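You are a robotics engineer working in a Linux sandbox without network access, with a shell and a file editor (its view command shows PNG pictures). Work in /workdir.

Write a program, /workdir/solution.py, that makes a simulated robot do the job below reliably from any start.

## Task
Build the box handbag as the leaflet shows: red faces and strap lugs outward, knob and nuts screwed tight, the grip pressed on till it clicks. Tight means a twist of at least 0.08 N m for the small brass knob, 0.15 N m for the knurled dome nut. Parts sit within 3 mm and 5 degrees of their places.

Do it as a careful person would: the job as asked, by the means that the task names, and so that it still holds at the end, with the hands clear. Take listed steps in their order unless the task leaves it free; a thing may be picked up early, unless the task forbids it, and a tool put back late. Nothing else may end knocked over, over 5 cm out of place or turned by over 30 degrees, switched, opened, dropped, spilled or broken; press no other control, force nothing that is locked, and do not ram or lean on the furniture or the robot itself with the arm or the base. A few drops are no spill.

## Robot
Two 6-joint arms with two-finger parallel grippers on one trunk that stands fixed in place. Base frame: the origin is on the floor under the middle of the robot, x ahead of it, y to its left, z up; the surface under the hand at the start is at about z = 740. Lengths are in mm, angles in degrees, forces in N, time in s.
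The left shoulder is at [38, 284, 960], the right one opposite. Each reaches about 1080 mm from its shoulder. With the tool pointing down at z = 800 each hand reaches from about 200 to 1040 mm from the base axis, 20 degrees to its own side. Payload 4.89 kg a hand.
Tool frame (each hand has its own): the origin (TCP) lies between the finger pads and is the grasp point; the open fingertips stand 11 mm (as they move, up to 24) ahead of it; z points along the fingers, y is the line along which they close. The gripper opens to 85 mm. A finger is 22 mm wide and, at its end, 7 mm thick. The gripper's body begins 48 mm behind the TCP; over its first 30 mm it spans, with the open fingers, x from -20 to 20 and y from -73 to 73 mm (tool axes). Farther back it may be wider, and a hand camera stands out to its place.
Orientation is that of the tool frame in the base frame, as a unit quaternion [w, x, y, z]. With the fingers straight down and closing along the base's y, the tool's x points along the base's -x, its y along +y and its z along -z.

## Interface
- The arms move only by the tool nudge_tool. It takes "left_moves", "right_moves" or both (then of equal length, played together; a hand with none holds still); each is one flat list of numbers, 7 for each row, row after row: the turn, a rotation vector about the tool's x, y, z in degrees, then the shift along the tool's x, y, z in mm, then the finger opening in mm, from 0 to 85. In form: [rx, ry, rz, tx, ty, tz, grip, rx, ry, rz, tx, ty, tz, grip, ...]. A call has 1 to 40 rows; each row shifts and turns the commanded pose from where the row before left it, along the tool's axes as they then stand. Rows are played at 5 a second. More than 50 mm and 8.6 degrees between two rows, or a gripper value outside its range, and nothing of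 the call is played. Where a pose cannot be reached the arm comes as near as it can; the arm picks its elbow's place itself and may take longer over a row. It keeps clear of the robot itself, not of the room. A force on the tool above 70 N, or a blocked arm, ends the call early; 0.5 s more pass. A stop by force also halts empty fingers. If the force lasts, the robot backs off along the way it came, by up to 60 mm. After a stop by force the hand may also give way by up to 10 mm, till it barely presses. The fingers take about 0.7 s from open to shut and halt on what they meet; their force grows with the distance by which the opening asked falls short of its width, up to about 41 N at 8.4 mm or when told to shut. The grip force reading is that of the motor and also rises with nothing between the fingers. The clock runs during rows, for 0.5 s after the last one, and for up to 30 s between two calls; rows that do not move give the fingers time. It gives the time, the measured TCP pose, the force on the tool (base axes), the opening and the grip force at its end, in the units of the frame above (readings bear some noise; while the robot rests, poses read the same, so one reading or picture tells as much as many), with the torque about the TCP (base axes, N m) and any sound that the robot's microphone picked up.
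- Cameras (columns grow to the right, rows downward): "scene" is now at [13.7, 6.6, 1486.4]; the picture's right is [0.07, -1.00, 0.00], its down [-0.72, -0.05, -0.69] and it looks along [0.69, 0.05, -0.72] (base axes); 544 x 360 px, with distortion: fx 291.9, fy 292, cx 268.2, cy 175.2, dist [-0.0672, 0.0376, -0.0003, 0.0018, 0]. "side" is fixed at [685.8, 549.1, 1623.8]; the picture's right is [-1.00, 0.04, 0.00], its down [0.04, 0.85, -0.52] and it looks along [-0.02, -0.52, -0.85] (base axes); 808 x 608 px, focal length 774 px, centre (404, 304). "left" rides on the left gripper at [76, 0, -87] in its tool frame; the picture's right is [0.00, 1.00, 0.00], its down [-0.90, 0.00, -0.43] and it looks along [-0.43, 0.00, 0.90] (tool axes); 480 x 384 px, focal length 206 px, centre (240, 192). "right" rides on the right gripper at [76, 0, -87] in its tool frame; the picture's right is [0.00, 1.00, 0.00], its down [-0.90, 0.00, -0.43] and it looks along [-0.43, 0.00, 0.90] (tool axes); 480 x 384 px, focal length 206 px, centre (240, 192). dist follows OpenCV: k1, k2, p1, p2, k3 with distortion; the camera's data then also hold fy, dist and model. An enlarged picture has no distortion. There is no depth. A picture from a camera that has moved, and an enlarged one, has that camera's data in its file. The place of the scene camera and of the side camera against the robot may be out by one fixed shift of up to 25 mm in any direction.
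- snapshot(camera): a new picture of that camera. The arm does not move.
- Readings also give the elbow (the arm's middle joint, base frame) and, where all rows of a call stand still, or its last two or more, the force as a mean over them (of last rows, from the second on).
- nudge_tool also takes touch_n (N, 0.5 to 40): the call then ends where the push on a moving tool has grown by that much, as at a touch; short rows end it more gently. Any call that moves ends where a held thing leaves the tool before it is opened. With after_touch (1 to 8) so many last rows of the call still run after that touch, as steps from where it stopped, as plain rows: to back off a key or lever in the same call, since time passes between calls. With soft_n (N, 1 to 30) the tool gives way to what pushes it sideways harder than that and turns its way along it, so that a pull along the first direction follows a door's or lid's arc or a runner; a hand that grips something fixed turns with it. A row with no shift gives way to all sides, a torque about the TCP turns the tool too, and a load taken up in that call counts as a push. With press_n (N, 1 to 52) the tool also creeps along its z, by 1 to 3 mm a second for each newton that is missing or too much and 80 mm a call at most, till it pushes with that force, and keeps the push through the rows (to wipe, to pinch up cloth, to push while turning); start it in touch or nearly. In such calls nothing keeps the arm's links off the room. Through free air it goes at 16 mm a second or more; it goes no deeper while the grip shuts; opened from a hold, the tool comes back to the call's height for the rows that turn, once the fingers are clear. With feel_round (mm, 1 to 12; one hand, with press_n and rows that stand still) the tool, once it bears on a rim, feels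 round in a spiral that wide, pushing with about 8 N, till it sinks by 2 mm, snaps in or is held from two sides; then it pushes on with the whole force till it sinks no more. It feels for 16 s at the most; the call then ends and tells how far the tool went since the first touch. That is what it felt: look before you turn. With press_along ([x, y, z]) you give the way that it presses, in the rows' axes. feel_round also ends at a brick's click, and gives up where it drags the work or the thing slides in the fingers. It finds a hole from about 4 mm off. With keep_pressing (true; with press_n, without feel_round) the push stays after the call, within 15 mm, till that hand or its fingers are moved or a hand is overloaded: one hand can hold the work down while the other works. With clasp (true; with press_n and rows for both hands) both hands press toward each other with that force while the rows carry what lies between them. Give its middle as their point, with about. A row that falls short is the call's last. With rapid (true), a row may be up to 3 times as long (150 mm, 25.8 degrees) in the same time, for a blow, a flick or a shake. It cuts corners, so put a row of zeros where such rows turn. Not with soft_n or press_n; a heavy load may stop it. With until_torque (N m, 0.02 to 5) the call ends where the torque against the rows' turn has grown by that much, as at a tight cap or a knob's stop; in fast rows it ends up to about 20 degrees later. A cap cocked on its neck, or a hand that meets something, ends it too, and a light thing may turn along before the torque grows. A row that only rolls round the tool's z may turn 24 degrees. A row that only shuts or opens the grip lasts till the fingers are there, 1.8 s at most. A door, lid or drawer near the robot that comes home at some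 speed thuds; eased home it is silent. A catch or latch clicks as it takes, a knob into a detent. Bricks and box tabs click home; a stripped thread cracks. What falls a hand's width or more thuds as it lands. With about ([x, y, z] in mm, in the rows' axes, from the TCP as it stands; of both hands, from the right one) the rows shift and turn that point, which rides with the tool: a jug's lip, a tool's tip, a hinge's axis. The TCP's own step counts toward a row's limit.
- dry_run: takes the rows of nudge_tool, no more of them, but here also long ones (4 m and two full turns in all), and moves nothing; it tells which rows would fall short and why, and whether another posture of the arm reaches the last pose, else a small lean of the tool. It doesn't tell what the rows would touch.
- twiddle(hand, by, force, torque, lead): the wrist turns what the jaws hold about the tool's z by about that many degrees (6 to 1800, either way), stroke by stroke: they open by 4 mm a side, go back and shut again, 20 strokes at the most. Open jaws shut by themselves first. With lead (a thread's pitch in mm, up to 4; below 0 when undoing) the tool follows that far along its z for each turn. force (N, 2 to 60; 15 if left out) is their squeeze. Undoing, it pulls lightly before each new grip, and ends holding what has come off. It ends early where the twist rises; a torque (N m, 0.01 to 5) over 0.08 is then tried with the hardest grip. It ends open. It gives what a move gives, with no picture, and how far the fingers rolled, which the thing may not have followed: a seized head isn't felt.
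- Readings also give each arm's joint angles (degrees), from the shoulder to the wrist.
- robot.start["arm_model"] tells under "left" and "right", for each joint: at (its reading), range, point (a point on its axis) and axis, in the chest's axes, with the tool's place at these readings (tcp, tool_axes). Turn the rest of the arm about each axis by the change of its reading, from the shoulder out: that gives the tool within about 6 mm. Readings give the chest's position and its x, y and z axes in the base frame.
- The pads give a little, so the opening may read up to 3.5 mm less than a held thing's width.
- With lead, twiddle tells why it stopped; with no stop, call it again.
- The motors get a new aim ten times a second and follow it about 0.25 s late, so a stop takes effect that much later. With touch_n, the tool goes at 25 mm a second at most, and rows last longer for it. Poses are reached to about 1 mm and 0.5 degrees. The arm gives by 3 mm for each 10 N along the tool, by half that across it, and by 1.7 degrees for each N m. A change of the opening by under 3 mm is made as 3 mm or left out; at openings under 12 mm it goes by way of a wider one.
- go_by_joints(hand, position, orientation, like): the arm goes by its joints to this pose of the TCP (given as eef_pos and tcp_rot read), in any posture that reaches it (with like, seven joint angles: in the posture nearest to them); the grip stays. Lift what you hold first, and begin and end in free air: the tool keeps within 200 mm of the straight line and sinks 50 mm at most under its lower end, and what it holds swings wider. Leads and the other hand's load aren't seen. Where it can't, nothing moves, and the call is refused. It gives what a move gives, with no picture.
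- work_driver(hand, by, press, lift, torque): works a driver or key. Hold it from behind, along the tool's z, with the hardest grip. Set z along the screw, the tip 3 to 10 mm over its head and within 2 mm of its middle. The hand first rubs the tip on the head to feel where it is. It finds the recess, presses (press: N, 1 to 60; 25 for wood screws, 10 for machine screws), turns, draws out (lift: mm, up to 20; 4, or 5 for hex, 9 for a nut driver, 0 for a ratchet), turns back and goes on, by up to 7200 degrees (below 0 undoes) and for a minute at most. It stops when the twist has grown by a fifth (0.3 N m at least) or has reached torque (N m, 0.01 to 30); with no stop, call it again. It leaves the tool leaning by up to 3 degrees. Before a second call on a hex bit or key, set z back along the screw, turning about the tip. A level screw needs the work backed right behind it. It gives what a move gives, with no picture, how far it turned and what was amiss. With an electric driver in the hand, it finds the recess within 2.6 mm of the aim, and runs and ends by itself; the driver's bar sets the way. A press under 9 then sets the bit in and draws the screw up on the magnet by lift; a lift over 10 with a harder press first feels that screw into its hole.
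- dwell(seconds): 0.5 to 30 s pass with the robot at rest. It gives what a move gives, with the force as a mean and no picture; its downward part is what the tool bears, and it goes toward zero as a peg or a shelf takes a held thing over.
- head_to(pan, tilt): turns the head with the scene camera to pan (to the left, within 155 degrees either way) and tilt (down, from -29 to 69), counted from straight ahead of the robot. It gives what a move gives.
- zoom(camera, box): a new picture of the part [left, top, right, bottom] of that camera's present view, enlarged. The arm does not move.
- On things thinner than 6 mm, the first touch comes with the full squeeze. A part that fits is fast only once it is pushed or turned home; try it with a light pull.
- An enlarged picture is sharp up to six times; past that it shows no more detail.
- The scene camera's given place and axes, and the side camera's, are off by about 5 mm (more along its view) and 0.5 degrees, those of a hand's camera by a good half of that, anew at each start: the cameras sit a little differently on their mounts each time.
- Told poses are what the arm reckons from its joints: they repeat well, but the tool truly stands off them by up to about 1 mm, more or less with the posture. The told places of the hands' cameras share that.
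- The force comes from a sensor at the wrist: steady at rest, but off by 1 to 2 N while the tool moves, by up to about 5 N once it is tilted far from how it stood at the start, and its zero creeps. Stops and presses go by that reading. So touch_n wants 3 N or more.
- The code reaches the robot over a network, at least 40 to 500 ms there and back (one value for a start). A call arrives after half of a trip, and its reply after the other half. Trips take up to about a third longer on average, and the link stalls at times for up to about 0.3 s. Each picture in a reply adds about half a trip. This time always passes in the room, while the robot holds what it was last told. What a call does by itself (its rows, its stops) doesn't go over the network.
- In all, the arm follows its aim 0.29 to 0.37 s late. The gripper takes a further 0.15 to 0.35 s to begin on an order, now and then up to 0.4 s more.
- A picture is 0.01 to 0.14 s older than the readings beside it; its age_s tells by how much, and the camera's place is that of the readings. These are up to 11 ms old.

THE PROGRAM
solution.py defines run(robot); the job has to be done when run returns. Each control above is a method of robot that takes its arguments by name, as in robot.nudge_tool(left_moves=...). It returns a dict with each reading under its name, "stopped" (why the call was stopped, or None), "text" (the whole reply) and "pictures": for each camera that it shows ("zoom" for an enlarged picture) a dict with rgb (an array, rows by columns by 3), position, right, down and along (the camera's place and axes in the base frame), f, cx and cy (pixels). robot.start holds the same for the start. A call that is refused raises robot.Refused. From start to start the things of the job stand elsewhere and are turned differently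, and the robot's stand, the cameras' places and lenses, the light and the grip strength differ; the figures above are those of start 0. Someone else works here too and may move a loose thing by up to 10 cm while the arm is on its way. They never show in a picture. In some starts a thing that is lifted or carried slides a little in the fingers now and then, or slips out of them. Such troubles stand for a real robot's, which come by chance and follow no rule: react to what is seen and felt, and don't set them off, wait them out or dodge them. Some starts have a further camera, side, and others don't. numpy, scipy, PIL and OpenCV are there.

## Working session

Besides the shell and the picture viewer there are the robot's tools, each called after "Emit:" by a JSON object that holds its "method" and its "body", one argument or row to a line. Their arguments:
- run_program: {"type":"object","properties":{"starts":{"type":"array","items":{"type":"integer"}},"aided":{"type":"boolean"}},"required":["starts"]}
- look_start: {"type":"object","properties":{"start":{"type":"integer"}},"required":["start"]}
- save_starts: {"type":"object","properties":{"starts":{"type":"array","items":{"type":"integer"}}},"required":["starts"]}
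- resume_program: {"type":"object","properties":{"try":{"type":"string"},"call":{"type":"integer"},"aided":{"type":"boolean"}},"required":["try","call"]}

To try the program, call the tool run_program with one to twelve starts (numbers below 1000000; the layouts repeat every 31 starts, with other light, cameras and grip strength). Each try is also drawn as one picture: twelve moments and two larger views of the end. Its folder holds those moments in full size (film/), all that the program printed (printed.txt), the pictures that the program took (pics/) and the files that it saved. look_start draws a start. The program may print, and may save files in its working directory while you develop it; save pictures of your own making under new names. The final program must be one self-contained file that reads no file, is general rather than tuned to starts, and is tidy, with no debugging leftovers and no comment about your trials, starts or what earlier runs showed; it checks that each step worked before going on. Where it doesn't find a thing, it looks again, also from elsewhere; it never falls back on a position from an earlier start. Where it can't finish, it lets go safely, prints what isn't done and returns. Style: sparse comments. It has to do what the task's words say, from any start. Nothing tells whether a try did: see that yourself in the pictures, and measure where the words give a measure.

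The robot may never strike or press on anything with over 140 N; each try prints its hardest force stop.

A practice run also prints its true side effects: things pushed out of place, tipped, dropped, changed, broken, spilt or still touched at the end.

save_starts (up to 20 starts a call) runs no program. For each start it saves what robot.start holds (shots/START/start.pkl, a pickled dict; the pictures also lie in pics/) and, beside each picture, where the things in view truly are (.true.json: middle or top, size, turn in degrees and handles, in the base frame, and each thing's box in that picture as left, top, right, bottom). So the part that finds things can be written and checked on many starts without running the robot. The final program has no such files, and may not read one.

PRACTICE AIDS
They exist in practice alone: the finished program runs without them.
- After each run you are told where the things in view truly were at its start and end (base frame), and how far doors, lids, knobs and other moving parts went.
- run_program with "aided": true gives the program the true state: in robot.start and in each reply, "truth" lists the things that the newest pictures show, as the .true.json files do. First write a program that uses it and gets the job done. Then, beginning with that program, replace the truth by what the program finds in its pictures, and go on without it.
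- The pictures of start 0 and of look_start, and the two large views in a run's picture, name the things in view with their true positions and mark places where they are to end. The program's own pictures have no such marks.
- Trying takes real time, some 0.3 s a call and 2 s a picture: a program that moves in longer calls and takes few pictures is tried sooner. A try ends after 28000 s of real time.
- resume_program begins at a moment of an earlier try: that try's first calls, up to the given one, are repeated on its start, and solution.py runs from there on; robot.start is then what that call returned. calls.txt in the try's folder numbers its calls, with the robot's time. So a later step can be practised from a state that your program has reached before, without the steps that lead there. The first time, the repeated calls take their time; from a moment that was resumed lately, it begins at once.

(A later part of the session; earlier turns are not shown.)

```bash
cd /workdir; cat dev/src/40_finding.py
```

```text
# ---------------------------------------------------------------- finding things

def find_board(view):
    """A rough pose of the board: the bluish rectangle with warmer wood all round it."""
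    blueness = np.clip(np.log(view.tone[..., 2] / view.tone[..., 0]), -0.3, 0.3)
    blueness -= np.median(blueness)
    border = np.full((74, 160), -1, np.float32)
    border[4:-4, 4:-4], border[10:-10, 10:-10] = 0.75, 0
    border -= border.mean() * (border != 0) / (border != 0).mean()
    grid = 5.0 * np.stack([*np.meshgrid(np.arange(-180, 180), np.arange(-110, 110)), np.zeros((220, 360))], axis=-1)
    found = []
    for yaw in range(50, 131, 2):
        plane = frame((650, 0, TABLE_Z + BOARD_THICKNESS), (0, 0, yaw))
        flat = cv2.remap(blueness, view.project(apply(plane, grid))[0].astype(np.float32), None, cv2.INTER_LINEAR)
        _, score, _, (i, j) = cv2.minMaxLoc(cv2.matchTemplate(flat, border, cv2.TM_CCORR))
        found.append((score / (border > 0).sum(), plane @ frame(grid[j + 37, i + 80] - (2.5, 2.5, 0))))
    score, pose = max(found, key=lambda option: option[0])
    return [pose @ frame(turn=(0, 0, flip)) @ frame((0, -45, 0)) for flip in (0, 180)] if score > 0.05 else []


# Brightness, warmth and pinkness of the materials (log scale): their means, then their spreads.
SHADES, SPREADS = np.array([[(-0.25, -0.28, 0.02), (0.25, 0.035, 0.025)], [(0.12, 0.28, -0.02), (0.25, 0.04, 0.03)],
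                            [(-0.5, 0.33, 0.15), (0.42, 0.13, 0.04)], [(-0.45, 0.72, 0.72), (0.42, 0.16, 0.18)],
                            [(-0.05, 0.65, -0.31), (0.45, 0.16, 0.07)], [(-0.7, -0.07, 0.09), (0.42, 0.06, 0.04)],
                            [(0.55, -0.06, 0.06), (0.22, 0.06, 0.035)], [(-0.22, 0.125, -0.015), (0.3, 0.04, 0.03)]]).transpose(1, 0, 2)
SIDES = np.array([frame(turn=t) for t in ((0, 0, 0), (180, 0, 0), (90, 0, 0), (-90, 0, 0), (0, 90, 0), (0, -90, 0))])
FOUND = 0.7


class Sheet:
    """A view at half size, with the depth and the material that each pixel should show; no depth where that is unknown."""

    def __init__(self, view, known):
        self.view, self.size = view, view.size // 2
        small = cv2.resize(view.rgb, tuple(self.size.tolist()), interpolation=cv2.INTER_AREA)
        self.shades = np.log(small + 12.0) @ np.array([(1 / 3, 1, 1), (1 / 3, 0, -2), (1 / 3, -1, 1)])
        pixels = 2 * np.dstack(np.meshgrid(*map(np.arange, self.size))) + 0.5
        self.rays = apply(view.pose, np.dstack([(pixels - view.centre) / view.f, np.ones(small.shape[:2])]))
        self.depth, self.material = np.full(small.shape[:2], np.inf), np.full(small.shape[:2], -1)
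        for body in known + view.hands:
            self.draw(body)
        self.depth[self.material < 0] = 0

    def draw(self, body):
        back, blind = inv(body.pose), body in self.view.hands or body.kind == 'leaflet'
        for solid in body.shape.solids:
            pixels, scale = self.view.project(apply(body.pose, solid.points))
            behind = scale > self.view.f
            if behind.all():
                continue
            bounds = (pixels.min(axis=0) / 2 - 6, pixels.max(axis=0) / 2 + 6)
            low, high = ((0, 0), self.size) if behind.any() else np.clip(bounds, 0, self.size).astype(int)
            window = np.s_[low[1]:high[1], low[0]:high[0]]
            depth = solid.hit(apply(back, self.view.eye), apply(back, self.rays[window]), 3.0 if blind else 0.3)
            nearer = depth < self.depth[window]
            self.depth[window][nearer] = 0 if blind else depth[nearer]
            self.material[window][nearer] = -1 if blind else solid.colour

    def gains(self, points, colours):
        """Which points show, and how much (-1 to 1) their pixels speak for these materials and against the expected ones."""
        pixels, scale = self.view.project(points)
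        i, j = np.moveaxis(np.clip(pixels / 2, 0, self.size - 1).astype(int), -1, 0)
        shown = self.view.inside(pixels) & (self.view.f / scale < self.depth[j, i] + 3)
        chance = self.chance[j, i, colours]
        usual = self.chance[j, i, self.material[j, i]] + 0.3 * (self.chance[j, i, MAT] + self.chance[j, i, PINE])
        return shown, (chance - usual) / (chance + usual + 1)


def hover(part, others):
    """How high a part is over what lies under it."""
    underside = part.shape.face[part.shape.normal @ part.pose[2, :3] < -0.5]
    points, eye, least = apply(part.pose, np.vstack([part.shape.corners, underside])), part.middle + 1e5 * Z, 99.0
    for body in others:
        if np.linalg.norm(body.middle - part.middle) < body.shape.radius + part.shape.radius + 20:
            back = inv(body.pose)
            for solid in body.shape.solids:
                heights = (solid.hit(apply(back, eye), apply(back, points), -0.5) - 1) * (eye[2] - points[:, 2]) - 0.5
                least = min(least, heights[heights > -6 - 9 * (body.kind == 'table')].min(initial=least))
    return least


def squared(part):
    """The pose of a round part, rolled about its axis so that its x is level; upright, its x lies along the base's y."""
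    axis = part.pose[:3, 2]
    x = unit(np.cross(axis, Z) if abs(axis[2]) < 0.87 else Y - axis * axis[1])
    pose = part.pose.copy()
    pose[:3, :3] = np.array([x, np.cross(axis, x), axis]).T
    return pose if part.kind in ROUND else part.pose


def settle(part, views, others, search=0, reaches=(3, 2, 1.2, 0.7, 0.4)):
    """Fits a part to pictures, flat on what bears it if that agrees; returns how likely it lies so."""
    agree = fit([part], views, others, search, reaches)
    axes = np.vstack([squared(part)[:3, :3].T, -squared(part)[:3, :3].T])
    up = axes[axes[:, 2].argmax()]
    flat = part.at(tipped(part.pose, up, Z, part.middle))
    if angle(up, Z) < 25 and abs(height := hover(flat, others)) < 8:
        flat.pose = raised(flat.pose, -height)
        racked = part.kind in PANELS and abs(flat.pose[2, 2]) > 0.9
        axes = frame(flat.middle * (1, 1, 0) + (0, 0, flat.corners[:, 2].min()), turn_of(flat.pose) * racked)
        score = fit([flat], views, others, 0, reaches[1:], spread=(3, 3, 0, 3 * racked, 0, 3), axes=axes)
        if score > agree - 0.12 - 0.1 * racked:
            part.pose = flat.pose
            return score + 0.06 + 0.04 * (flat.pose[2, 2] > 0.9)
    return agree - 0.02 * np.clip(abs(hover(part, others)) - 1, 0, 10)


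def look_alikes(part, kinds):
    """Bodies of these kinds in the place of a part, each way up and round."""
    middle = part.pose @ frame(part.shape.middle)
    turns = [(0, 0, 0), (180, 0, 0)] + [(0, 180, 0), (0, 0, 180)] * (part.kind not in ROUND + REVERSIBLE)
    turns += [(90, 0, 0), (-90, 0, 0)] * (part.kind in ROUND + ('grip',)) + [(0, 90, 0), (0, -90, 0)] * (part.kind in ROUND)
    return [Body(kind, middle @ frame(turn=turn) @ frame(-shape_of(kind).middle)) for kind in kinds for turn in turns]


class Finder:
    """Finds things in views as the poses at which their colours explain what the known things do not."""

    def __init__(self, views, known):
        self.views, self.known = views, list(known)
        self.sheets, self.random = [Sheet(view, self.known) for view in views], np.random.default_rng()
        for camera in {view.camera for view in views}:
            sheets = [sheet for sheet in self.sheets if sheet.view.camera == camera]
            cast = np.median(np.vstack([s.shades[s.material == m][::7] - SHADES[m] for s in sheets for m in (MAT, PINE)]), axis=0)
            for sheet in sheets:
                off = (((sheet.shades - cast)[..., None, :] - SHADES) / SPREADS) ** 2
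                sheet.chance = np.exp(-0.5 * off.sum(axis=-1)) * 0.05 / SPREADS.prod(axis=1)

    def add(self, body):
        self.known.append(body)
        for sheet in self.sheets:
            sheet.draw(body)

    def rate(self, shape, poses, count=400, behind=()):
        """For poses: the mean gain over what shows of the shape, and how much shows, summed over the views."""
        turn = poses[:, :3, :3].transpose(0, 2, 1)
        points, normals = shape.face[:count] @ turn + poses[:, None, :3, 3], shape.normal[:count] @ turn
        gained, seen = np.zeros((2, len(poses)))
        for sheet in self.sheets:
            pixels, scale = sheet.view.project(points.mean(axis=1))
            near = sheet.view.inside(pixels, -shape.radius * np.minimum(scale, 5)[:, None])
            if near.any():
                facing = np.maximum(np.einsum('nkd,nd->nk', normals[near], unit(sheet.view.eye - points[near].mean(axis=1))), 0)
                shown, gain = sheet.gains(points[near], shape.colour[:count])
                for body in behind:
                    shown &= ~body.hides(sheet.view.eye, points[near].reshape(-1, 3), 1).reshape(shown.shape)
                gained[near] += (facing * shown * gain).mean(axis=1)
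                seen[near] += (facing * shown).mean(axis=1)
        return gained, seen

    def guesses(self, shape, count):
        """Random poses that bring a point of the shape onto a pixel of its colour that nothing explains."""
        eyes, rays, colours = [], [], []
        for sheet, colour in itertools.product(self.sheets, np.unique(shape.colour)):
            usual = np.take_along_axis(sheet.chance, sheet.material[..., None], axis=2)[..., 0]
            odd = (sheet.chance[..., colour] > 2 + 2 * usual) & (sheet.depth > 0)
            found = sheet.rays[cv2.erode(odd.astype(np.uint8), np.ones((2, 2))) > 0] - sheet.view.eye
            rays.append(found)
            eyes.append(np.broadcast_to(sheet.view.eye, found.shape))
            colours.append(np.full(len(found), colour))
        eyes, rays, colours = map(np.concatenate, (eyes, rays, colours))
        if not len(rays):
            return np.zeros((0, 4, 4))
        sample = self.random.integers(len(shape.face), size=count)
        pick = self.random.integers(len(rays), size=count)
        for colour in np.unique(colours):
            alike = shape.colour[sample] == colour
            pick[alike] = self.random.choice(np.flatnonzero(colours == colour), alike.sum())
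        poses = SIDES[self.random.choice(6, count, p=[0.5] + [0.1] * 5)]
        poses[:, :3, :3] = Rotation.from_rotvec(self.random.uniform(0, 7, (count, 1)) * Z).as_matrix() @ poses[:, :3, :3]
        ground = TABLE_Z + self.random.choice([0, 0, 9, 9, 9, 17, 21, 115], count)
        anchor = np.einsum('nij,nj->ni', poses[:, :3, :3], shape.face[sample])
        height = ground + anchor[:, 2] - (poses[:, 2, :3] @ shape.corners.T).min(axis=1)
        poses[:, :3, 3] = eyes[pick] + rays[pick] * ((height - eyes[pick, 2]) / rays[pick, 2])[:, None] - anchor
        return poses

    def improve(self, shape, poses, reach, rounds=8):
        """Jiggles poses in ever smaller steps toward a higher gain; returns them, the best first."""
        for k in np.linspace(1, 0.12, rounds) ** 1.5:
            steps = self.random.normal(size=(len(poses), 40, 6)) * (1, 1, 0.4, 0.6, 0.6, 1) * k * reach
            steps *= self.random.random(steps.shape) < 0.5
            steps[:, 0] = 0
            trials = np.repeat(poses[:, None], 40, axis=1).reshape(-1, 4, 4)
            middle, steps = trials[:, :3, :3] @ shape.middle + trials[:, :3, 3], steps.reshape(-1, 6)
            trials[:, :3, :3] = Rotation.from_rotvec(steps[:, 3:] * 1.5 / shape.radius).as_matrix() @ trials[:, :3, :3]
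            trials[:, :3, 3] = middle + steps[:, :3] - trials[:, :3, :3] @ shape.middle
            score = self.score(shape, trials, int(60 / np.sqrt(k))).reshape(-1, 40)
            poses = trials.reshape(-1, 40, 4, 4)[np.arange(len(poses)), score.argmax(axis=1)]
        return poses[np.argsort(-self.score(shape, poses, 400))]

    def score(self, shape, poses, count):
        gained, seen = self.rate(shape, poses, count)
        return gained / np.sqrt(seen + 1)

    def search(self, shape):
        """Likely poses, the best first."""
        poses = self.guesses(shape, 5000)
        if not len(poses):
            return poses
        poses, kept = poses[np.argsort(-self.score(shape, poses, 50))], []
        middles = poses[:, :3, :3] @ shape.middle + poses[:, :3, 3]
        for i in range(len(poses)):
            if len(kept) < 20 and (np.linalg.norm(middles[kept] - middles[i], axis=1) < shape.radius).sum() < 5:
                kept.append(i)
        return self.improve(shape, poses[kept], 3 + shape.radius / 8)

    def leaflet(self, board):
        """The leaflet, which stands on the table behind the board."""
        places = itertools.product(range(-400, 401, 20), range(-400, -110, 15), range(-130, -49, 5))
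        poses = np.array([board @ frame((x, y, -BOARD_THICKNESS), (0, 0, yaw)) for x, y, yaw in places])
        leaflet = Body('leaflet', poses[self.score(shape_of('leaflet'), poses, 150).argmax()])
        fit([leaflet], self.views, self.known, search=20, reaches=(10, 6, 4, 2), spread=(20, 20, 0, 0, 0, 5))
        return leaflet

    def judge(self, part, neighbours=()):
        """Settles a part; returns how well its edges and its colours then agree with the views."""
        views = [v for v in self.views if v.inside(v.project(part.middle)[0], -part.shape.radius)]
        agree = settle(part, views, self.known + list(neighbours), 6 * (part.shape.radius > 40), (3, 1.8, 1.1, 0.7))
        gained, seen = self.rate(part.shape, part.pose[None], behind=neighbours)
        return (agree + 0.5 * gained[0] / (seen[0] + 0.1)) * min(1, 0.4 + gained[0] / 0.4)

    def hidden(self, part):
        return self.rate(part.shape, part.pose[None])[1][0] < 0.25

    def find(self, kinds, hints=()):
        """A part of the first kind, or of the others, which look like it; None if none shows."""
        shape, places = shape_of(kinds[0]), []
        for pose in self.search(shape):
            if all(gap(pose @ frame(shape.middle), T @ frame(shape.middle))[0] > shape.radius / 2 for T in places):
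                places.append(pose)
        parts = [Body(kinds[0], pose) for pose in (*places[:4], *hints)]
        if not parts:
            return None
        part = max(parts, key=self.judge)
        parts = look_alikes(part, kinds)
        parts += [b.at(self.improve(b.shape, b.pose[None], 3 + shape.radius / 12)[0]) for b in parts]
        score, part = max(((self.judge(b), b) for b in parts), key=lambda option: option[0])
        return part if score > FOUND else None

    def racked(self, kinds, board):
        """The panels of these kinds that stand in the rack."""
        slots = [board @ frame((RACK_X, y, 0)) for y in RACK_YS]
        best = [(0, Body('pocket', slot)) for slot in slots]
        for _ in range(2):
            options = []
            for k, slot in enumerate(slots):
                neighbours = [b for i, (_, b) in enumerate(best) if b and i != k]
                panels = [[Body(kind, slot @ frame(turn=(0, 0, yaw))) for yaw in (0, 180)] for kind in kinds]
                options.append([max(((self.judge(b, neighbours), b) for b in pair), key=lambda o: o[0]) for pair in panels])
                options[-1] += [(FOUND, None)] * 3
            best = max(([row[i] for row, i in zip(options, order)] for order in itertools.permutations(range(len(kinds) + 3), 3)),
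                       key=lambda choice: sum(score for score, _ in choice))
        return [b for _, b in best if b]
```

```bash
cd /workdir; cat dev/src/50_arm.py
```

```text
# ---------------------------------------------------------------- the arms

DOWN = frame(turn=(0, 180, 0))


class Trouble(Exception):
    """A step did not go as it should."""


class Rethink(Exception):
    """A close look showed that a part lies otherwise than the plan assumed."""


def pointing(at, yaw=0.0, lean=(0, 0, 0)):
    """Tool pose with the fingers down, turned about the vertical and then leaned about its own axes."""
    return frame(at, (0, 0, yaw)) @ DOWN @ frame(turn=lean)


def aim(picture, points, margin):
    """Zoom box of a camera round the points, as far as they are in its view."""
    local = apply(inv(picture['pose']), points)
    local = local[local[:, 2] > 20]
    size = np.array(picture['size'], float)
    if not len(local):
        return [0, 0, int(size[0]), int(size[1])]
    pixels, pad = local[:, :2] / local[:, 2:] * picture['f'] + picture['centre'], margin * picture['f'] / local[:, 2:]
    low, high = np.clip((pixels - pad).min(axis=0), 0, size), np.clip((pixels + pad).max(axis=0), 0, size)
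    half = size / 2 * np.clip(((high - low) / size).max(), 1 / 6, 1)
    middle = np.clip((low + high) / 2, half, size - half)
    return [int(round(v)) for v in (*(middle - half), *(middle + half))]


def lens(picture):
    return {'pose': camera_pose(picture), 'f': picture['f'], 'centre': (picture['cx'], picture['cy']),
            'size': picture['rgb'].shape[1::-1]}


class Arm:
    def __init__(self, robot, name):
        self.robot, self.name = robot, name
        self.side = 1 if name == 'left' else -1
        start, model = robot.start, robot.start['arm_model'][name]
        chest = frame(start['chest position'])
        chest[:3, :3] = np.array(start['chest axes']).T
        self.moving = [i for i, (low, high) in enumerate(model['range']) if high > low]
        self.zero, self.range = np.array(model['at'])[self.moving], np.array(model['range'])[self.moving]
        self.pivots = apply(chest, model['point'])[self.moving]
        self.axes = unit(np.array(model['axis'])[self.moving] @ chest[:3, :3].T)
        tool = frame(model['tcp'])
        tool[:3, :3] = np.array(model['tool_axes']).T
        self.tool_at_zero = rigid(chest @ tool)
        self.load = self.hold = self.grasp = None
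        self.read(start)
        self.pose[:3, :3] = self.tool_at_zero[:3, :3]
        self.lens = lens(start['pictures'][name])
        self.mount, self.fix = inv(self.pose) @ self.lens['pose'], np.eye(4)
        self.asked, self.aim = 85.0, self.pose

    def read(self, reply):
        w, x, y, z = reply[self.name + '_tcp_rot']
        self.pose = frame(reply[self.name + '_eef_pos'], Rotation.from_quat([x, y, z, w]).as_rotvec(degrees=True))
        self.joints = np.array(reply[self.name + '_joint angles'])[self.moving]
        self.opening = reply[self.name + '_width']
        self.force = np.array(reply[self.name + '_wrist_force'])
        self.torque = np.array(reply[self.name + '_wrist_torque'])
        self.stopped, self.said = reply['stopped'], reply['text']
        if self.load:
            self.load.pose = self.pose @ self.hold

    def forward(self, joints):
        """Tool pose, and a point on and the direction of each joint's axis."""
        turns = Rotation.from_rotvec(self.axes * (joints - self.zero)[:, None], degrees=True).as_matrix()
        T, pivots, axes = np.eye(4), [], []
        for pivot, axis, turn in zip(self.pivots, self.axes, turns):
            pivots.append(T[:3, :3] @ pivot + T[:3, 3])
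            axes.append(T[:3, :3] @ axis)
            step = np.eye(4)
            step[:3, :3], step[:3, 3] = turn, pivot - turn @ pivot
            T = T @ step
        return T @ self.tool_at_zero, np.array(pivots), np.array(axes)

    def solve(self, goal, seed=None):
        """Joint angles for a pose in the arm's usual posture, or None where it is not well within reach."""
        joints = np.array(self.zero if seed is None else seed, float)
        for _ in range(40):
            T, pivots, axes = self.forward(joints)
            roll = turn_of(inv(T) @ goal)[2]
            if abs(roll) > 20:
                joints[5] += roll * np.sign(axes[5] @ T[:3, 2])
                continue
            error = np.r_[goal[:3, 3] - T[:3, 3], 300 * np.radians(turn_of(goal @ inv(T)))]
            if np.abs(error).max() < 0.3:
                joints[5] = (joints[5] + 180) % 360 - 180
                room = np.minimum(joints - self.range[:, 0], self.range[:, 1] - joints)
                return joints if (room > (3, 3, 10, 3, 3, 3)).all() and 20 < joints[4] < 160 else None
            J = np.r_[np.cross(axes, T[:3, 3] - pivots).T, 300 * axes.T]
            step = np.degrees(np.linalg.solve(J.T @ J + 30 * np.eye(6), J.T @ error))
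            joints += step / max(1, np.abs(step).max() / 20)
            joints[2] = max(joints[2], 4)
        return None

    def links(self, joints):
        """Points along the middle of the forearm and wrist."""
        pivots = self.forward(joints)[1]
        return np.vstack([np.linspace(a, b, n) for a, b, n in zip(pivots[2:], pivots[3:], (8, 3, 3))])

    def between(self, start, goal, step, turn):
        """Poses along the straight way, rolling the way round that the last joint allows."""
        roll = 0.0
        if gap(start, goal)[1] > 8:
            ends = [self.solve(T, self.joints) for T in (start, goal)]
            if ends[0] is not None and ends[1] is not None:
                roll = (ends[1][5] - ends[0][5]) * np.sign(self.axes[5] @ self.tool_at_zero[:3, 2])
        swing, shift = turn_of(inv(start) @ goal @ frame(turn=(0, 0, -roll))), goal[:3, 3] - start[:3, 3]
        count = int(np.ceil(max(np.linalg.norm(shift) / step, np.linalg.norm(swing + roll * Z) / turn, 1)))
        return [frame(t * shift) @ start @ frame(turn=t * swing) @ frame(turn=t * roll * Z)
                for t in np.arange(1, count + 1) / count]

    def play(self, steps, **options):
        """Plays steps given in the tool's frame; True unless something stopped them.

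        `aim` follows the commanded pose, which the arm meets only to some tenths of a millimetre."""
        for k in range(0, len(steps), 40):
            rows = [float(v) for step in steps[k:k + 40] for v in (*turn_of(step), *step[:3, 3], self.asked)]
            self.read(self.robot.nudge_tool(**{self.name + '_moves': rows}, **options))
            self.aim = reduce(np.matmul, steps[k:k + 40], self.aim)
            distance, turn = gap(self.aim, self.pose)
            self.aim = self.pose if self.stopped or distance > 1.5 or turn > 0.6 else rigid(0.6 * self.aim + 0.4 * self.pose)
            if self.load and self.opening < self.grasp.width - 3.4:
                lost, self.load = self.load, None
                raise Trouble(f'the {lost.kind} slipped out of the fingers')
            if self.stopped:
                return False
        return True

    def move(self, *goals, step=40.0, turn=7.5, rest=2, **options):
        poses = [self.aim]
        for goal in goals:
            poses += self.between(poses[-1], goal, step, turn)
        return self.play([inv(a) @ b for a, b in zip(poses, poses[1:])] + [np.eye(4)] * rest, **options)

    def go(self, *goals, step=40.0):
        """Moves through free air and makes sure that it arrived."""
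        for _ in range(3):
            if not self.move(*goals, step=step):
                raise Trouble(f'the {self.name} hand was stopped on its way')
            distance, turn = gap(self.pose, goals[-1])
            if distance < 2 and turn < 0.8:
                return
            goals = goals[-1:]
        raise Trouble(f'the {self.name} hand did not get where it should')

    def fingers(self, opening):
        self.asked = float(np.clip(opening, 0, 85))
        self.play([np.eye(4)] * 3)

    def hand(self):
        return gripper(self.pose, self.opening)

    def bulk(self):
        return [self.hand()] + [Body('link', frame(point)) for point in self.links(self.joints)[::2]]

    def zoom(self, window):
        picture = self.robot.zoom(camera=self.name, box=window)['pictures']['zoom']
        self.pose = rigid(camera_pose(picture) @ inv(self.mount))
        return View(picture, self.name, self.fix, [self.hand()])

    def look(self, points, margin=10.0):
        return self.zoom(aim({**self.lens, 'pose': self.pose @ self.mount @ self.fix}, points, margin))

    def sweep(self):
        """All that the camera sees beside the gripper, in four enlarged pictures."""
        width, height = self.lens['size']
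        return [self.zoom([x, y, x + width // 2, y + height // 2]) for y in (0, height // 3) for x in (0, width // 2)]


class Head:
    def __init__(self, robot):
        self.robot, self.lens, self.fix = robot, lens(robot.start['pictures']['scene']), np.eye(4)

    def turn(self, pan, tilt):
        self.robot.head_to(pan=pan, tilt=tilt)
        self.lens = lens(self.robot.snapshot(camera='scene')['pictures']['scene'])

    def zoom(self, window, hands=()):
        return View(self.robot.zoom(camera='scene', box=window)['pictures']['zoom'], 'scene', self.fix, hands)

    def look(self, points, margin=10.0, hands=()):
        return self.zoom(aim({**self.lens, 'pose': self.lens['pose'] @ self.fix}, points, margin), hands)
```

```bash
cd /workdir; cat dev/src/60_planning.py
```

```text
# ---------------------------------------------------------------- planning

def spots(xs, y, z):
    return [(x, y, z) for x in xs]


def all_round(width, *heights):
    return [(frame(turn=(0, 0, a))[:3, 0], width, [(0, 0, z) for z in heights], (3.5, -1)) for a in range(0, 180, 15)]


def panel_pinches(height, z, depth):
    return [(Y, 4, spots((0, 20, -20), 0, z), (depth,)), (Z, height, spots((40, -40, 60, -60, 15, -15), 0, height / 2), (0.8,))]


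# Where the fingers can close on a part: along which line, its width there, spots for the pads (best first),
# and how far the fingertips may reach past such a spot.
PINCHES = {
    'end': [(X, 20, [(0, 0, 66), (0, 10, 66), (0, -10, 66), (0, 0, 16)], (10, 4)),
            (Y, 58, [(0, 0, 66), (0, 0, 41), (0, 0, 16)], (7, 1))],
    'divider': panel_pinches(68, 56, 10),
    'badge': panel_pinches(76, 70, 7),
    'pocket': panel_pinches(76, 70, 7),
    'rim': [(Y, 58, spots((0, 20, -20, 45, -45, 70, -70), 0, 4), (6, 2.5, -1)),
            (Z, 8, spots((40, -40), 22, 4) + spots((40, -40), -22, 4), (6,))],
    'top': [(Y, 46, spots((0, 20, -20, 45, -45), 0, 8), (5, 1.5, -1)), (Z, 11, spots((40, -40), 0, 5.5), (0,))],
    'lug': [(Y, 22, spots((3, 12), 0, 2), (3.5, 0.8, -2)), (X, 38.7, [(10.65, 0, 2)], (3.5, 0.8, -2))],
    'handle': [(Y, 7.8, spots((0, 12, -12, 22, -22), 0, 56.3), (12,)), (Z, 7.8, spots((22, -22), 0, 56.3), (6, 2.7))],
    'grip': [(Y, 18, spots((0, 12, -12), 0, 8), (6, 0)), (X, 56, [(0, 0, 8)], (6, 0, -2))],
    'collar': all_round(17.2, 5.1, 2.5),
    'knob': all_round(17.8, 6, 3.5, 9),
    'nut': all_round(20.8, 5.5, 3, 8),
}


class Grasp:
    """A tool pose in a part's frame. An upright one comes straight from the part's top, near its middle."""

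    def __init__(self, closing, width, spot, toward, depth, cost):
        self.width, self.cost, self.toward = width, cost, toward
        self.upright = toward[2] < -0.999 and abs(spot[0]) <= 20
        self.pose = np.eye(4)
        self.pose[:3] = np.array([np.cross(closing, toward), closing, toward, spot + (depth - fingertip(width)) * toward]).T

    def fits(self, shape):
        """Whether the pads meet the part and the rest of the hand does not."""
        shut, ajar = [clearance([gripper(self.pose, max(self.width + d, 0))], [Body('', np.eye(4), shape)]) for d in (-4, 4)]
        return shut < -1.2 and ajar > 0

    def upside(self, kind):
        """The side that comes to lie upward when the part is put down with the hand as upright as can be."""
        up = -self.toward * (1, 1, 1.01 if self.toward[2] < 0 else 0.99)
        axis = np.abs(up).argmax()
        return unit(up * (1, 1, 0)) if kind in ROUND and abs(up[2]) < np.hypot(*up[:2]) else np.eye(3)[axis] * np.sign(up[axis])

    def lowest(self, pose):
        """Height of the lowest corner of the fingertips, with the part at a pose."""
        half = self.width / 2
        return apply(pose @ self.pose, box((-11, 11), (-half - 7.5, half + 7.5), (fingertip(self.width),)))[:, 2].min()


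@lru_cache(None)
def grasps_of(kind):
    found = []
    for k, (closing, width, places, depths) in enumerate(PINCHES[kind]):
        first = Y if abs(closing[2]) > 0.5 else Z
        for turn in range(0, 360, 15):
            toward = frame(turn=closing * turn)[:3, :3] @ first
            found += [Grasp(sign * closing, width, np.array(spot), toward, depth, 2 * i + 3 * j + 6 * k * (kind not in ROUND))
                      for i, spot in enumerate(places) for j, depth in enumerate(depths) for sign in (1, -1)]
    return found


def backed(pose, distance):
    return pose @ frame((0, 0, -distance))


def room(arm, pose, opening, obstacles, seed=None, load=()):
    """How much room the arm and its load have at a pose; far below zero where it cannot get there."""
    joints = arm.solve(pose, seed)
    if joints is None:
        return -99.0
    least = clearance([gripper(pose, opening), *load], obstacles)
    links = arm.links(joints)
    return min([least] + [body.distance(links, 100) - 54 for body in obstacles])


def finger_room(pose, width, obstacles):
    """Room for the fingers to come round something and shut, and the opening that gives it."""
    ground = [b for b in obstacles if b.kind in ('table', 'board')]
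    others = [b for b in obstacles if b not in ground]
    best, shut = (-99.0, width), min(5 * clearance([gripper(pose, width)], ground), clearance([gripper(pose, width)], others))
    for opening in np.minimum(width + np.array((16, 9, 6)), 85) if shut > 1 else ():
        least = min(shut, 5 * clearance([gripper(pose, opening)], ground),
                    clearance([gripper(backed(pose, d), opening) for d in (0, 25, 60)], others))
        if least > best[0] + 1:
            best = least, opening
        if least > 4.5:
            break
    return best


def reaches(arm, poses, obstacles):
    """Whether the arm gets to all the poses with its links clear."""
    joints = [arm.solve(pose) for pose in poses]
    return all(j is not None and all(b.distance(arm.links(j), 100) > 60 for b in obstacles) for j in joints)


def route(arm, goal, obstacles):
    """Waypoints to a goal, raised as little as gives room all the way."""
    opening, heights = max(arm.opening, arm.asked), (40, 80, 130, 190, 260)

    def room_at(T):
        return room(arm, T, opening, obstacles, arm.joints, [arm.load.at(T @ arm.hold)] if arm.load else [])

    def free(a, b, need):
        return all(room_at(T) > need for T in arm.between(a, b, 25, 15))

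    def lifts(T):
        need, found = min(room_at(T) - 1, 10), []
        for foot in [T] + [backed(T, d) for d in (40, 80) if T[2, 2] > -0.98 and free(T, backed(T, d), need)]:
            chain = [T, foot] if foot is not T else [T]
            found.append(chain)
            for height in heights:
                if not free(chain[-1], raised(foot, height), need):
                    break
                chain = chain + [raised(foot, height)]
                found.append(chain[:2 if foot is not T else 1] + chain[-1:])
        return [chain for chain in found if room_at(chain[-1]) > 10]

    if free(arm.pose, goal, 10):
        return [goal]
    pairs = sorted(itertools.product(lifts(arm.pose), lifts(goal)), key=lambda p: p[0][-1][2, 3] + p[1][-1][2, 3])
    for inward in (0, 120):
        for out, back in pairs:
            between = arm.between(out[-1], back[-1], 25, 15)
            way = [out[-1]] + [frame((-inward, 0, 0)) @ between[len(between) // 2]] * bool(inward) + [back[-1]]
            if all(free(a, b, 10) for a, b in zip(way, way[1:])):
                return out[1:-1] + way + back[-2::-1]
    raise Trouble(f'no free way for the {arm.name} hand')


class Seat:
    """A part's place in the bag's frame.

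    `entry` is the height over it at which the part may first touch; `guide` is the kind of part that it fits to."""

    def __init__(self, kind, at, yaw, entry, guide='tips'):
        self.kind, self.entry, self.guide = kind, entry, guide
        turns = range(0, 360, 15) if kind in ROUND else (0, 180) if kind in REVERSIBLE else (0,)
        self.poses = [frame(at, (0, 0, yaw + turn)) for turn in turns]
        self.pose, self.body, self.fast = self.poses[0], None, kind not in FASTENED


def leaflet_steps():
    def pair(kind, z):
        return [Seat(kind, (ROD_X, 0, z), 0, ROD_TOP - z), Seat(kind, (-ROD_X, 0, z), 180, ROD_TOP - z)]

    return [*pair('end', 16), Seat('divider', (0, 0, 21), 0, 77, 'end'),
            Seat('badge', (0, 21, 21), 0, 77, 'end'), Seat('pocket', (0, -21, 21), 180, 77, 'end'),
            Seat('rim', (0, 0, 98), 0, ROD_TOP - 98), Seat('top', (0, 0, 101), 0, 5, 'rim'),
            Seat('knob', (0, 0, 112), 0, 7, 'top'), *pair('lug', 106), *pair('collar', 110),
            Seat('handle', (0, 0, 120), 0, ROD_TOP - 120), *pair('nut', 124), Seat('grip', (0, 0, 169), 0, 11, 'handle')]


class Bench:
    """What stands where, and what the arms can do among it."""

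    def __init__(self, arms):
        self.arms, self.seats, self.loose = arms, leaflet_steps(), []
        self.table = self.board = self.base = self.leaflet = None

    def set_board(self, pose):
        self.table, self.board, self.base = [Body(kind, pose) for kind in ('table', 'board', 'base')]

    @property
    def bag(self):
        return [self.base] + [seat.body for seat in self.seats if seat.body]

    def things(self, *but):
        return [b for b in [self.table, self.board, self.leaflet, *self.bag, *self.loose] if b and b not in but]

    def missing(self):
        """The kinds of the parts whose places are not known, the largest first."""
        kinds = [seat.kind for seat in self.seats if not seat.body]
        for part in self.loose:
            kinds.remove(part.kind)
        return sorted(kinds, key=lambda kind: -shape_of(kind).radius)

    def other(self, arm):
        return self.arms[arm is self.arms[0]]

    def takes(self, part, wanted, things):
        """Ways (arm, grasp, opening) to take a part by a wanted grasp: the best first, the tight ones last."""
        ways, tight = [], []
        for grasp in filter(wanted, grasps_of(part.kind)):
            tool = part.pose @ grasp.pose
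            if tool[2, 2] < -0.64 and abs(tool[2, 1]) < 0.42 and grasp.lowest(part.pose) > TABLE_Z + 0.9:
                ways.append((grasp.cost + angle(tool[:3, 2], -Z) / 10 + 20 * abs(tool[2, 1]), grasp, tool))
        for _, grasp, tool in sorted(ways, key=lambda way: way[0]):
            space, opening = finger_room(tool, grasp.width, things)
            if space > 1 and grasp.fits(part.shape):
                for arm in sorted(self.arms, key=lambda arm: -arm.side * part.middle[1]):
                    if reaches(arm, (tool, backed(tool, 65), raised(tool, 40)), things):
                        if space > 4.5:
                            yield arm, grasp, opening
                        else:
                            tight.append((-space, arm, grasp, opening))
        yield from (way[1:] for way in sorted(tight, key=lambda way: round(way[0])))

    def seat_for(self, arm, grasp, part, seat):
        """The way round in which the arm can best bring a part to its seat by this grasp, if it can."""
        best, bag = (np.inf, None), self.bag
        around = self.things(part, *bag)
        for pose in seat.poses if grasp.upright else ():
            tool = self.base.pose @ pose @ grasp.pose
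            across = np.degrees(np.arctan2(*(pose @ grasp.pose)[:2, 1])) % 180
            if seat.kind == 'nut' and min(across, 180 - across) > 1:
                continue
            joints = [arm.solve(T) for T in (tool, raised(tool, seat.entry + 25))]
            if any(j is None for j in joints) or abs(joints[0][5]) >= best[0] or seat.kind in SCREWED and abs(joints[0][5]) > 110:
                continue
            if (clearance([gripper(tool, grasp.width + 6)], bag) > 0.5
                    and min(room(arm, raised(tool, h), grasp.width + 8, around) for h in (0, 40)) > 5):
                best = abs(joints[0][5]), pose
        return best[1]

    def free_places(self, part, up):
        """Poses on the board, with that side of the part up and room round it; the nearest first."""
        if part.kind in PANELS and up[2] > 0.5:
            places = [self.board.pose @ frame((RACK_X, y, 0), (0, 0, yaw)) for y in RACK_YS for yaw in (0, 180)]
            yield from (T for T in places if clearance([part.at(T)], [b for b in self.loose if b is not part]) > 12)
            return
        lying = tipped(np.eye(4), up, Z, (0, 0, 0)) @ frame(-part.shape.middle)
        lying = raised(lying, -apply(lying, part.shape.corners)[:, 2].min())
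        around = [Body('fittings', self.board.pose), self.leaflet] + [b for b in self.loose if b is not part]
        grid = [self.board.pose @ frame((x, y, 0)) for x in range(-330, 331, 30) for y in range(-80, 171, 30)]
        grid.sort(key=lambda T: np.linalg.norm(T[:3, 3] - part.middle) + 0.5 * abs(T[1, 3]))
        for margin in (29, 12):
            for place, yaw in itertools.product(grid, range(0, 360, 45)):
                body = part.at(place @ frame(turn=(0, 0, yaw)) @ lying)
                on_board = (np.abs(apply(inv(self.board.pose), body.corners)[:, :2] - (0, 45)) < (360, 140)).all()
                if on_board and clearance([body], around) > margin and clearance([body], self.bag, 80) > 45 + margin:
                    yield body.pose

    def place_for(self, arm, grasp, part, up, good=lambda: True):
        """Where the arm can put the part down with that side up, and `good` holds once it lies there."""
        things, origin, tries = self.things(part), part.pose, 0
        for pose in itertools.islice(self.free_places(part, up), 160):
            drop = max(0, self.board.pose[2, 3] + 1.3 - grasp.lowest(pose))
            if drop > (8 if part.kind in ROUND else 4.5) or tries > 12:
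                break
            tool = raised(pose, drop) @ grasp.pose
            if finger_room(tool, grasp.width, things)[0] > 4.5 and reaches(arm, (tool, backed(tool, 65), raised(tool, 40)), things):
                part.pose, tries = pose, tries + 1
                fine, part.pose = good(), origin
                if fine:
                    return pose
        return None

    def way_in(self, part, seat, things):
        """A way (arm, grasp, opening, seat pose) to take a part and set it straight in."""
        for arm, grasp, opening in itertools.islice(self.takes(part, lambda grasp: grasp.upright, things), 40):
            if (pose := self.seat_for(arm, grasp, part, seat)) is not None:
                return arm, grasp, opening, pose
        return None

    def meeting(self, giver, given, taken, part):
        """A pose of the part in the air at which the other arm can take it over."""
        taker, things = self.other(giver), self.things(part)
        down, across = unit(given.toward + taken.toward), unit(given.toward - taken.toward)
        turn = np.eye(4)
        turn[:3, :3] = np.array([-Z, -giver.side * Y, np.cross(Z, giver.side * Y)]).T @ [down, across, np.cross(down, across)]
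        for z, yaw in itertools.product((130, 210), (0, 25, -25, 50, -50)):
            at = apply(self.board.pose, (0, 130, z))
            pose = frame(at, (0, 0, yaw)) @ turn @ frame(-part.shape.middle)
            first, second = pose @ given.pose, pose @ taken.pose
            if min(room(giver, T, 85, things, load=[part.at(pose)]) for T in (first, backed(first, 60))) > 15:
                links = [Body('link', frame(point)) for point in giver.links(giver.solve(first))]
                if min(room(taker, T, taken.width + 16, things + links) for T in (second, backed(second, 65))) > 15:
                    return pose
        return None
```

```bash
cd /workdir; sed -n 1,260p dev/src/70_job.py
```

```text
# ---------------------------------------------------------------- the job

# Places (from the bag's middle, y toward the arm's side) and turns from which a hand looks over the table.
STATIONS = [[(-130, 190, 300, 0), (-10, 280, 300, -75), (-100, 330, 300, 60)],
            [(70, 60, 290, 0), (-170, 40, 260, 150), (60, 330, 260, -30)],
            [(-30, 120, 280, -90), (-20, 380, 260, 120), (-150, 200, 240, -120)]]


def refit(trial, views, others, axes):
    return fit([trial], views, others, reaches=(2.5, 1.5, 0.8, 0.4, 0.3), spread=(3, 1, 3, 0.5, 5, 1), axes=axes)


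def next_offset(misses):
    """The likeliest sideways offset of an opening, given the offsets at which it was missed and by how much at least."""
    grid = np.array(list(itertools.product(np.arange(-3, 3.1, 0.15), repeat=2)))
    chance = 1 / (1 + (grid ** 2).sum(axis=1) / 0.9 ** 2) ** 2
    for offset, window, trust in misses:
        chance *= 1 - trust * np.exp(-(np.linalg.norm(grid - offset, axis=1) / (1.15 * window)) ** 4)
    return grid[chance.argmax()]


class Job(Bench):
    def __init__(self, robot):
        super().__init__([Arm(robot, 'left'), Arm(robot, 'right')])
        self.robot, self.head = robot, Head(robot)

    # ------------------------------------------------------------ getting about

    def carry(self, arm, goal):
        arm.go(*route(arm, goal, self.things(arm.load) + self.other(arm).bulk()), step=25 if arm.load else 40)

    def park(self, arm):
        goal = pointing((380, arm.side * 470, 1100))
        if gap(arm.pose, goal)[0] > 20:
            self.carry(arm, goal)

    def park_both(self):
        for arm in self.arms:
            self.park(arm)

    def travel(self, arm, goal):
        self.park(self.other(arm))
        self.carry(arm, goal)

    # ------------------------------------------------------------ looking

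    def find_bag(self):
        """Finds the board and the bag's base on it, and learns how the cameras sit on their mounts."""
        for turn in (None, (0, 48), (25, 48), (-25, 48)):
            self.park_both()
            if turn:
                self.head.turn(*turn)
            view = self.head.zoom([0, 0, *self.head.lens['size']], self.bulk())
            if not (guesses := find_board(view)):
                continue
            self.set_board(guesses[0])
            views = [view for arm in self.arms for view in self.overview(arm)]
            options = dict(search=40, reaches=(10, 6, 4, 3), spread=(30, 30, 0, 0, 0, 3))
            boards = [Body('board', pose) for pose in guesses]
            agree = [fit([board], views, **options) for board in boards]
            if max(agree) > 0.3:
                self.set_board(boards[np.argmax(agree)].pose)
                self.set_board(rigid(sum(self.calibrate(arm, views) for arm in self.arms[::-1]) / 2))
                self.park_both()
                self.calibrate_head()
                return views
        raise Trouble('the board with the base was not found')

    def calibrate(self, arm, views):
        """Looks at a rod from many sides, to learn how the hand's camera sits on its mount and where the bag stands."""
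        views, rod = [v for v in views if v.camera == arm.name], apply(self.base.pose, (arm.side * ROD_X, 0, 0))
        for yaw, lean in ((-90, (0, 0, 0)), (0, (0, -25, 0)), (0, (0, 12, 0)), (60, (25 * arm.side, 0, 0)),
                          (90, (0, 0, 0)), (150, (0, 0, 0))):
            pose = pointing(rod + 60 * Z, arm.side * yaw, lean) @ frame((-35, 0, -135))
            if room(arm, pose, 85, self.things()) > 12:
                self.travel(arm, pose)
                views += [arm.look(rod + box((-40, 40), (-40, 40), (0, ROD_TOP)), 5),
                          arm.look(apply(self.base.pose, box((-130, 130), (-60, 60), (0,))), 5)]
        marks = [Body(kind, self.base.pose) for kind in ('board', 'base', 'tips')]
        options = dict(spread=(20, 20, 0, 0, 0, 3), cameras={arm.name: (4, 4, 4, 0.4, 0.4, 0.4)})
        fit(marks[:2], views, search=12, reaches=(2.5, 1.5, 1), **options)
        marks[2].pose = marks[0].pose
        fit(marks, views, search=3, reaches=(1, 0.6, 0.4, 0.3), **options)
        arm.fix = views[0].fix
        return marks[0].pose

    def calibrate_head(self):
        views = [self.head.look(apply(self.base.pose, box(xs, (-120, 210), (0, ROD_TOP))), 5, self.bulk())
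                 for xs in ((-380, -100), (-140, 140), (100, 380))]
        marks = [Body(kind, self.base.pose) for kind in ('board', 'base', 'tips')]
        options = dict(spread=(0,) * 6, cameras={'scene': (15, 15, 15, 0.5, 0.5, 0.5)})
        fit(marks[:2], views, search=30, reaches=(8, 5, 3, 2, 1.2), **options)
        fit(marks, views, reaches=(2, 1.2, 0.7, 0.5), **options)
        self.head.fix = views[0].fix

    def bulk(self):
        return [body for arm in self.arms for body in arm.bulk()]

    def overview(self, arm, stations=STATIONS[0]):
        """Pictures of the arm's side of the table."""
        views = []
        for x, y, z, yaw in stations:
            pose = pointing(self.base.pose[:3, 3] + (x, arm.side * y, z), arm.side * yaw)
            if room(arm, pose, 85, self.things()) > 12:
                arm.asked = 85.0
                self.travel(arm, pose)
                views += arm.sweep()
        return views

    def head_views(self):
        """Pictures of the table from the head."""
        self.park_both()
        return [self.head.look(apply(self.base.pose, box((x, x + 330), (y, y + 240), (0, 60))), 10, self.bulk())
                for x in (-495, -165, 165) for y in (-230, 10)]

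    def from_afar(self, points, margin, marks):
        """A picture from the head, with its camera's place trimmed to the marks in it."""
        view = self.head.look(points, margin, self.bulk())
        fit([b.at(b.pose) for b in marks], [view], self.loose, search=3, reaches=(1.5, 1, 0.6), spread=(0,) * 6,
            cameras={'scene': (2, 2, 0, 0, 0, 0)})
        return view

    def survey(self, views=()):
        """Checks where the loose parts lie and looks for the missing ones, from more sides as long as some are."""
        views = list(views)
        for k, stations in enumerate(STATIONS):
            if k or not views:
                views += [view for arm in self.arms for view in self.overview(arm, stations)]
            if not k:
                views += self.head_views()
            finder = Finder(views, [b for b in (self.table, self.board, self.leaflet, *self.bag) if b])
            if not self.leaflet:
                self.leaflet = finder.leaflet(self.board.pose)
                finder.add(self.leaflet)
            self.take_stock(finder)
            if not self.missing():
                break
        for part in self.loose:
            part.pose = squared(part)

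    def take_stock(self, finder):
        seen = [part.at(part.pose) for part in self.loose]
        scores = [finder.judge(part, [b for b in self.loose if b is not old]) for part, old in zip(seen, self.loose)]
        self.loose = [part if score > FOUND else old for part, old, score in zip(seen, self.loose, scores)
                      if score > FOUND or finder.hidden(old)]
        for part in self.loose:
            finder.add(part)
        if panels := [kind for kind in self.missing() if kind in PANELS]:
            for part in finder.racked(panels, self.board.pose):
                self.loose.append(part)
                finder.add(part)
        seat, failed = next(seat for seat in self.seats if not seat.body), []
        while kinds := [kind for kind in self.missing() if failed.count(kind) < 2]:
            alike = {kind for group in (PANELS, SCREWED) if kinds[0] in group for kind in group if kind in kinds[1:]}
            hints = [raised(self.place_of(seat), h) for h in np.linspace(0, seat.entry, 4) if seat.kind == kinds[0]]
            if part := finder.find([kinds[0], *alike - {kinds[0]}], hints):
                self.loose.append(part)
                finder.add(part)
            else:
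                failed.append(kinds[0])

    def inspect(self, arm, part, tool, opening):
        """Measures a part from two places, the last of them right behind the tool pose; True unless it lay otherwise."""
        views, arm.asked = [], float(opening)
        aside = [tool @ frame((x, y, -110)) for x, y in ((-80, 50), (-80, -50), (0, 80), (0, -80), (-80, 0))]
        aside = [T for T in aside if room(arm, T, opening, self.things()) > 12][:1]
        for pose in aside + [backed(tool, 65)]:
            self.travel(arm, pose)
            views.append(arm.look(part.corners, 12))
        if part.kind in PANELS:
            views.append(self.from_afar(part.corners, 40, [self.board]))
        options = look_alikes(part, [part.kind])
        scores = [settle(option, views, self.things(part), 8) + 0.04 * (option is options[0]) for option in options]
        if max(scores) < 0.55:
            self.loose.remove(part)
            raise Trouble(f'the {part.kind} is not where it was')
        before, part.pose = part.at(part.pose), squared(options[np.argmax(scores)])
        return np.linalg.norm(part.middle - before.middle) < 8 and gap(part.pose, before.pose)[1] < 10

    def measure_hold(self, arm, afar=()):
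        """Measures how the load sits in the fingers; with a view from afar, also whether it has slid."""
        part = arm.load
        views = [arm.look(np.vstack([part.corners, part.corners - 8 * Z]), 5), *afar]
        part.pose = arm.pose @ arm.hold
        spread = (2, 1, 0, 0.5 * (part.kind in ('end', 'rim')), 0, 1 * (part.kind not in ROUND))
        agree = fit([part], views, self.bag, reaches=(1.5, 1, 0.6, 0.4, 0.3), spread=spread, axes=arm.pose)
        unslid = part.pose
        for slide, pitch in itertools.product((0, 3, 6, 9, 13), (0, -4, 4, -9, 9)) if afar else ():
            trial = part.at(raised(arm.pose @ frame(turn=(0, pitch, 0)) @ arm.hold, -slide))
            score = refit(trial, views, self.bag, arm.pose)
            if score > agree + 0.04 and np.abs(trial.corners - apply(unslid, part.shape.corners)).max() > 1.8:
                agree, part.pose = score, trial.pose
        arm.hold = inv(arm.pose) @ part.pose
        return agree

    # ------------------------------------------------------------ taking and putting down

    def close_on(self, arm, part, grasp):
        tool, opening = part.pose @ grasp.pose, arm.asked
        arm.go(backed(tool, 30))
        arrived = arm.move(tool, step=5, touch_n=5) or gap(arm.pose, tool)[0] < 2
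        if arrived:
            arm.fingers(grasp.width - 10)
        if not arrived or abs(arm.opening - grasp.width + 0.7) > 2.5:
            arm.fingers(opening)
            arm.go(backed(arm.pose, 50), step=15)
            raise Trouble(f'the fingers missed the {part.kind}')
        arm.load, arm.grasp, hold = part, grasp, inv(arm.pose) @ part.pose
        hold = frame((0, -apply(inv(arm.pose), tool[:3, 3])[1], 0)) @ hold
        arm.hold = tipped(hold, hold[:3, :3] @ grasp.pose[:3, 1], Y, (0, 0, 10))

    def take(self, arm, part, grasp, opening):
        if not self.inspect(arm, part, part.pose @ grasp.pose, opening):
            raise Rethink
        self.close_on(arm, part, grasp)
        self.measure_hold(arm)
        arm.go(raised(arm.pose, 30), step=12)

    def let_go(self, arm, gap=8):
        arm.load = None
        arm.fingers(arm.grasp.width + gap)

    def put_down(self, arm, pose):
        part, tool = arm.load, pose @ inv(arm.hold)
        self.carry(arm, raised(tool, 35))
        arm.move(raised(tool, -3), step=2.5, rest=0, touch_n=4)
        arm.move(raised(arm.pose, 0.6))
        self.let_go(arm, 9)
        part.pose = pose
        arm.go(backed(arm.pose, 60), step=15)

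    def hand_over(self, giver, grasp, pose):
        taker, part = self.other(giver), giver.load
        self.carry(giver, pose @ inv(giver.hold))
        taker.asked = min(grasp.width + 16, 85.0)
        self.carry(taker, backed(part.pose @ grasp.pose, 65))
        views = [arm.look(part.corners, 12) for arm in self.arms]
        for view in views:
            view.hands = [arm.hand() for arm in self.arms]
        fit([part], views, search=6)
        self.close_on(taker, part, grasp)
        self.let_go(giver, 12)
        giver.go(backed(giver.pose, 60), step=15)
        self.park(giver)
        self.measure_hold(taker)

    # ------------------------------------------------------------ setting in

    def place_of(self, seat):
        """Where a part has to go, as the parts that guide it now stand."""
        guides = [s for s in self.seats if s.kind == seat.guide]
        places = [s.body.pose @ inv(s.pose) @ seat.pose for s in guides] or [self.base.pose @ seat.pose]
        if len(places) == 1:
            return places[0]
        ends = [apply(s.body.pose @ inv(s.pose), (s.pose[0, 3] * 80 / ROD_X, *seat.pose[1:3, 3])) for s in guides]
        along = ends[0] - ends[1]
        return frame(np.mean(ends, axis=0), (0, 0, np.degrees(np.arctan2(along[1], along[0])))) @ frame(turn=turn_of(seat.pose))
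```

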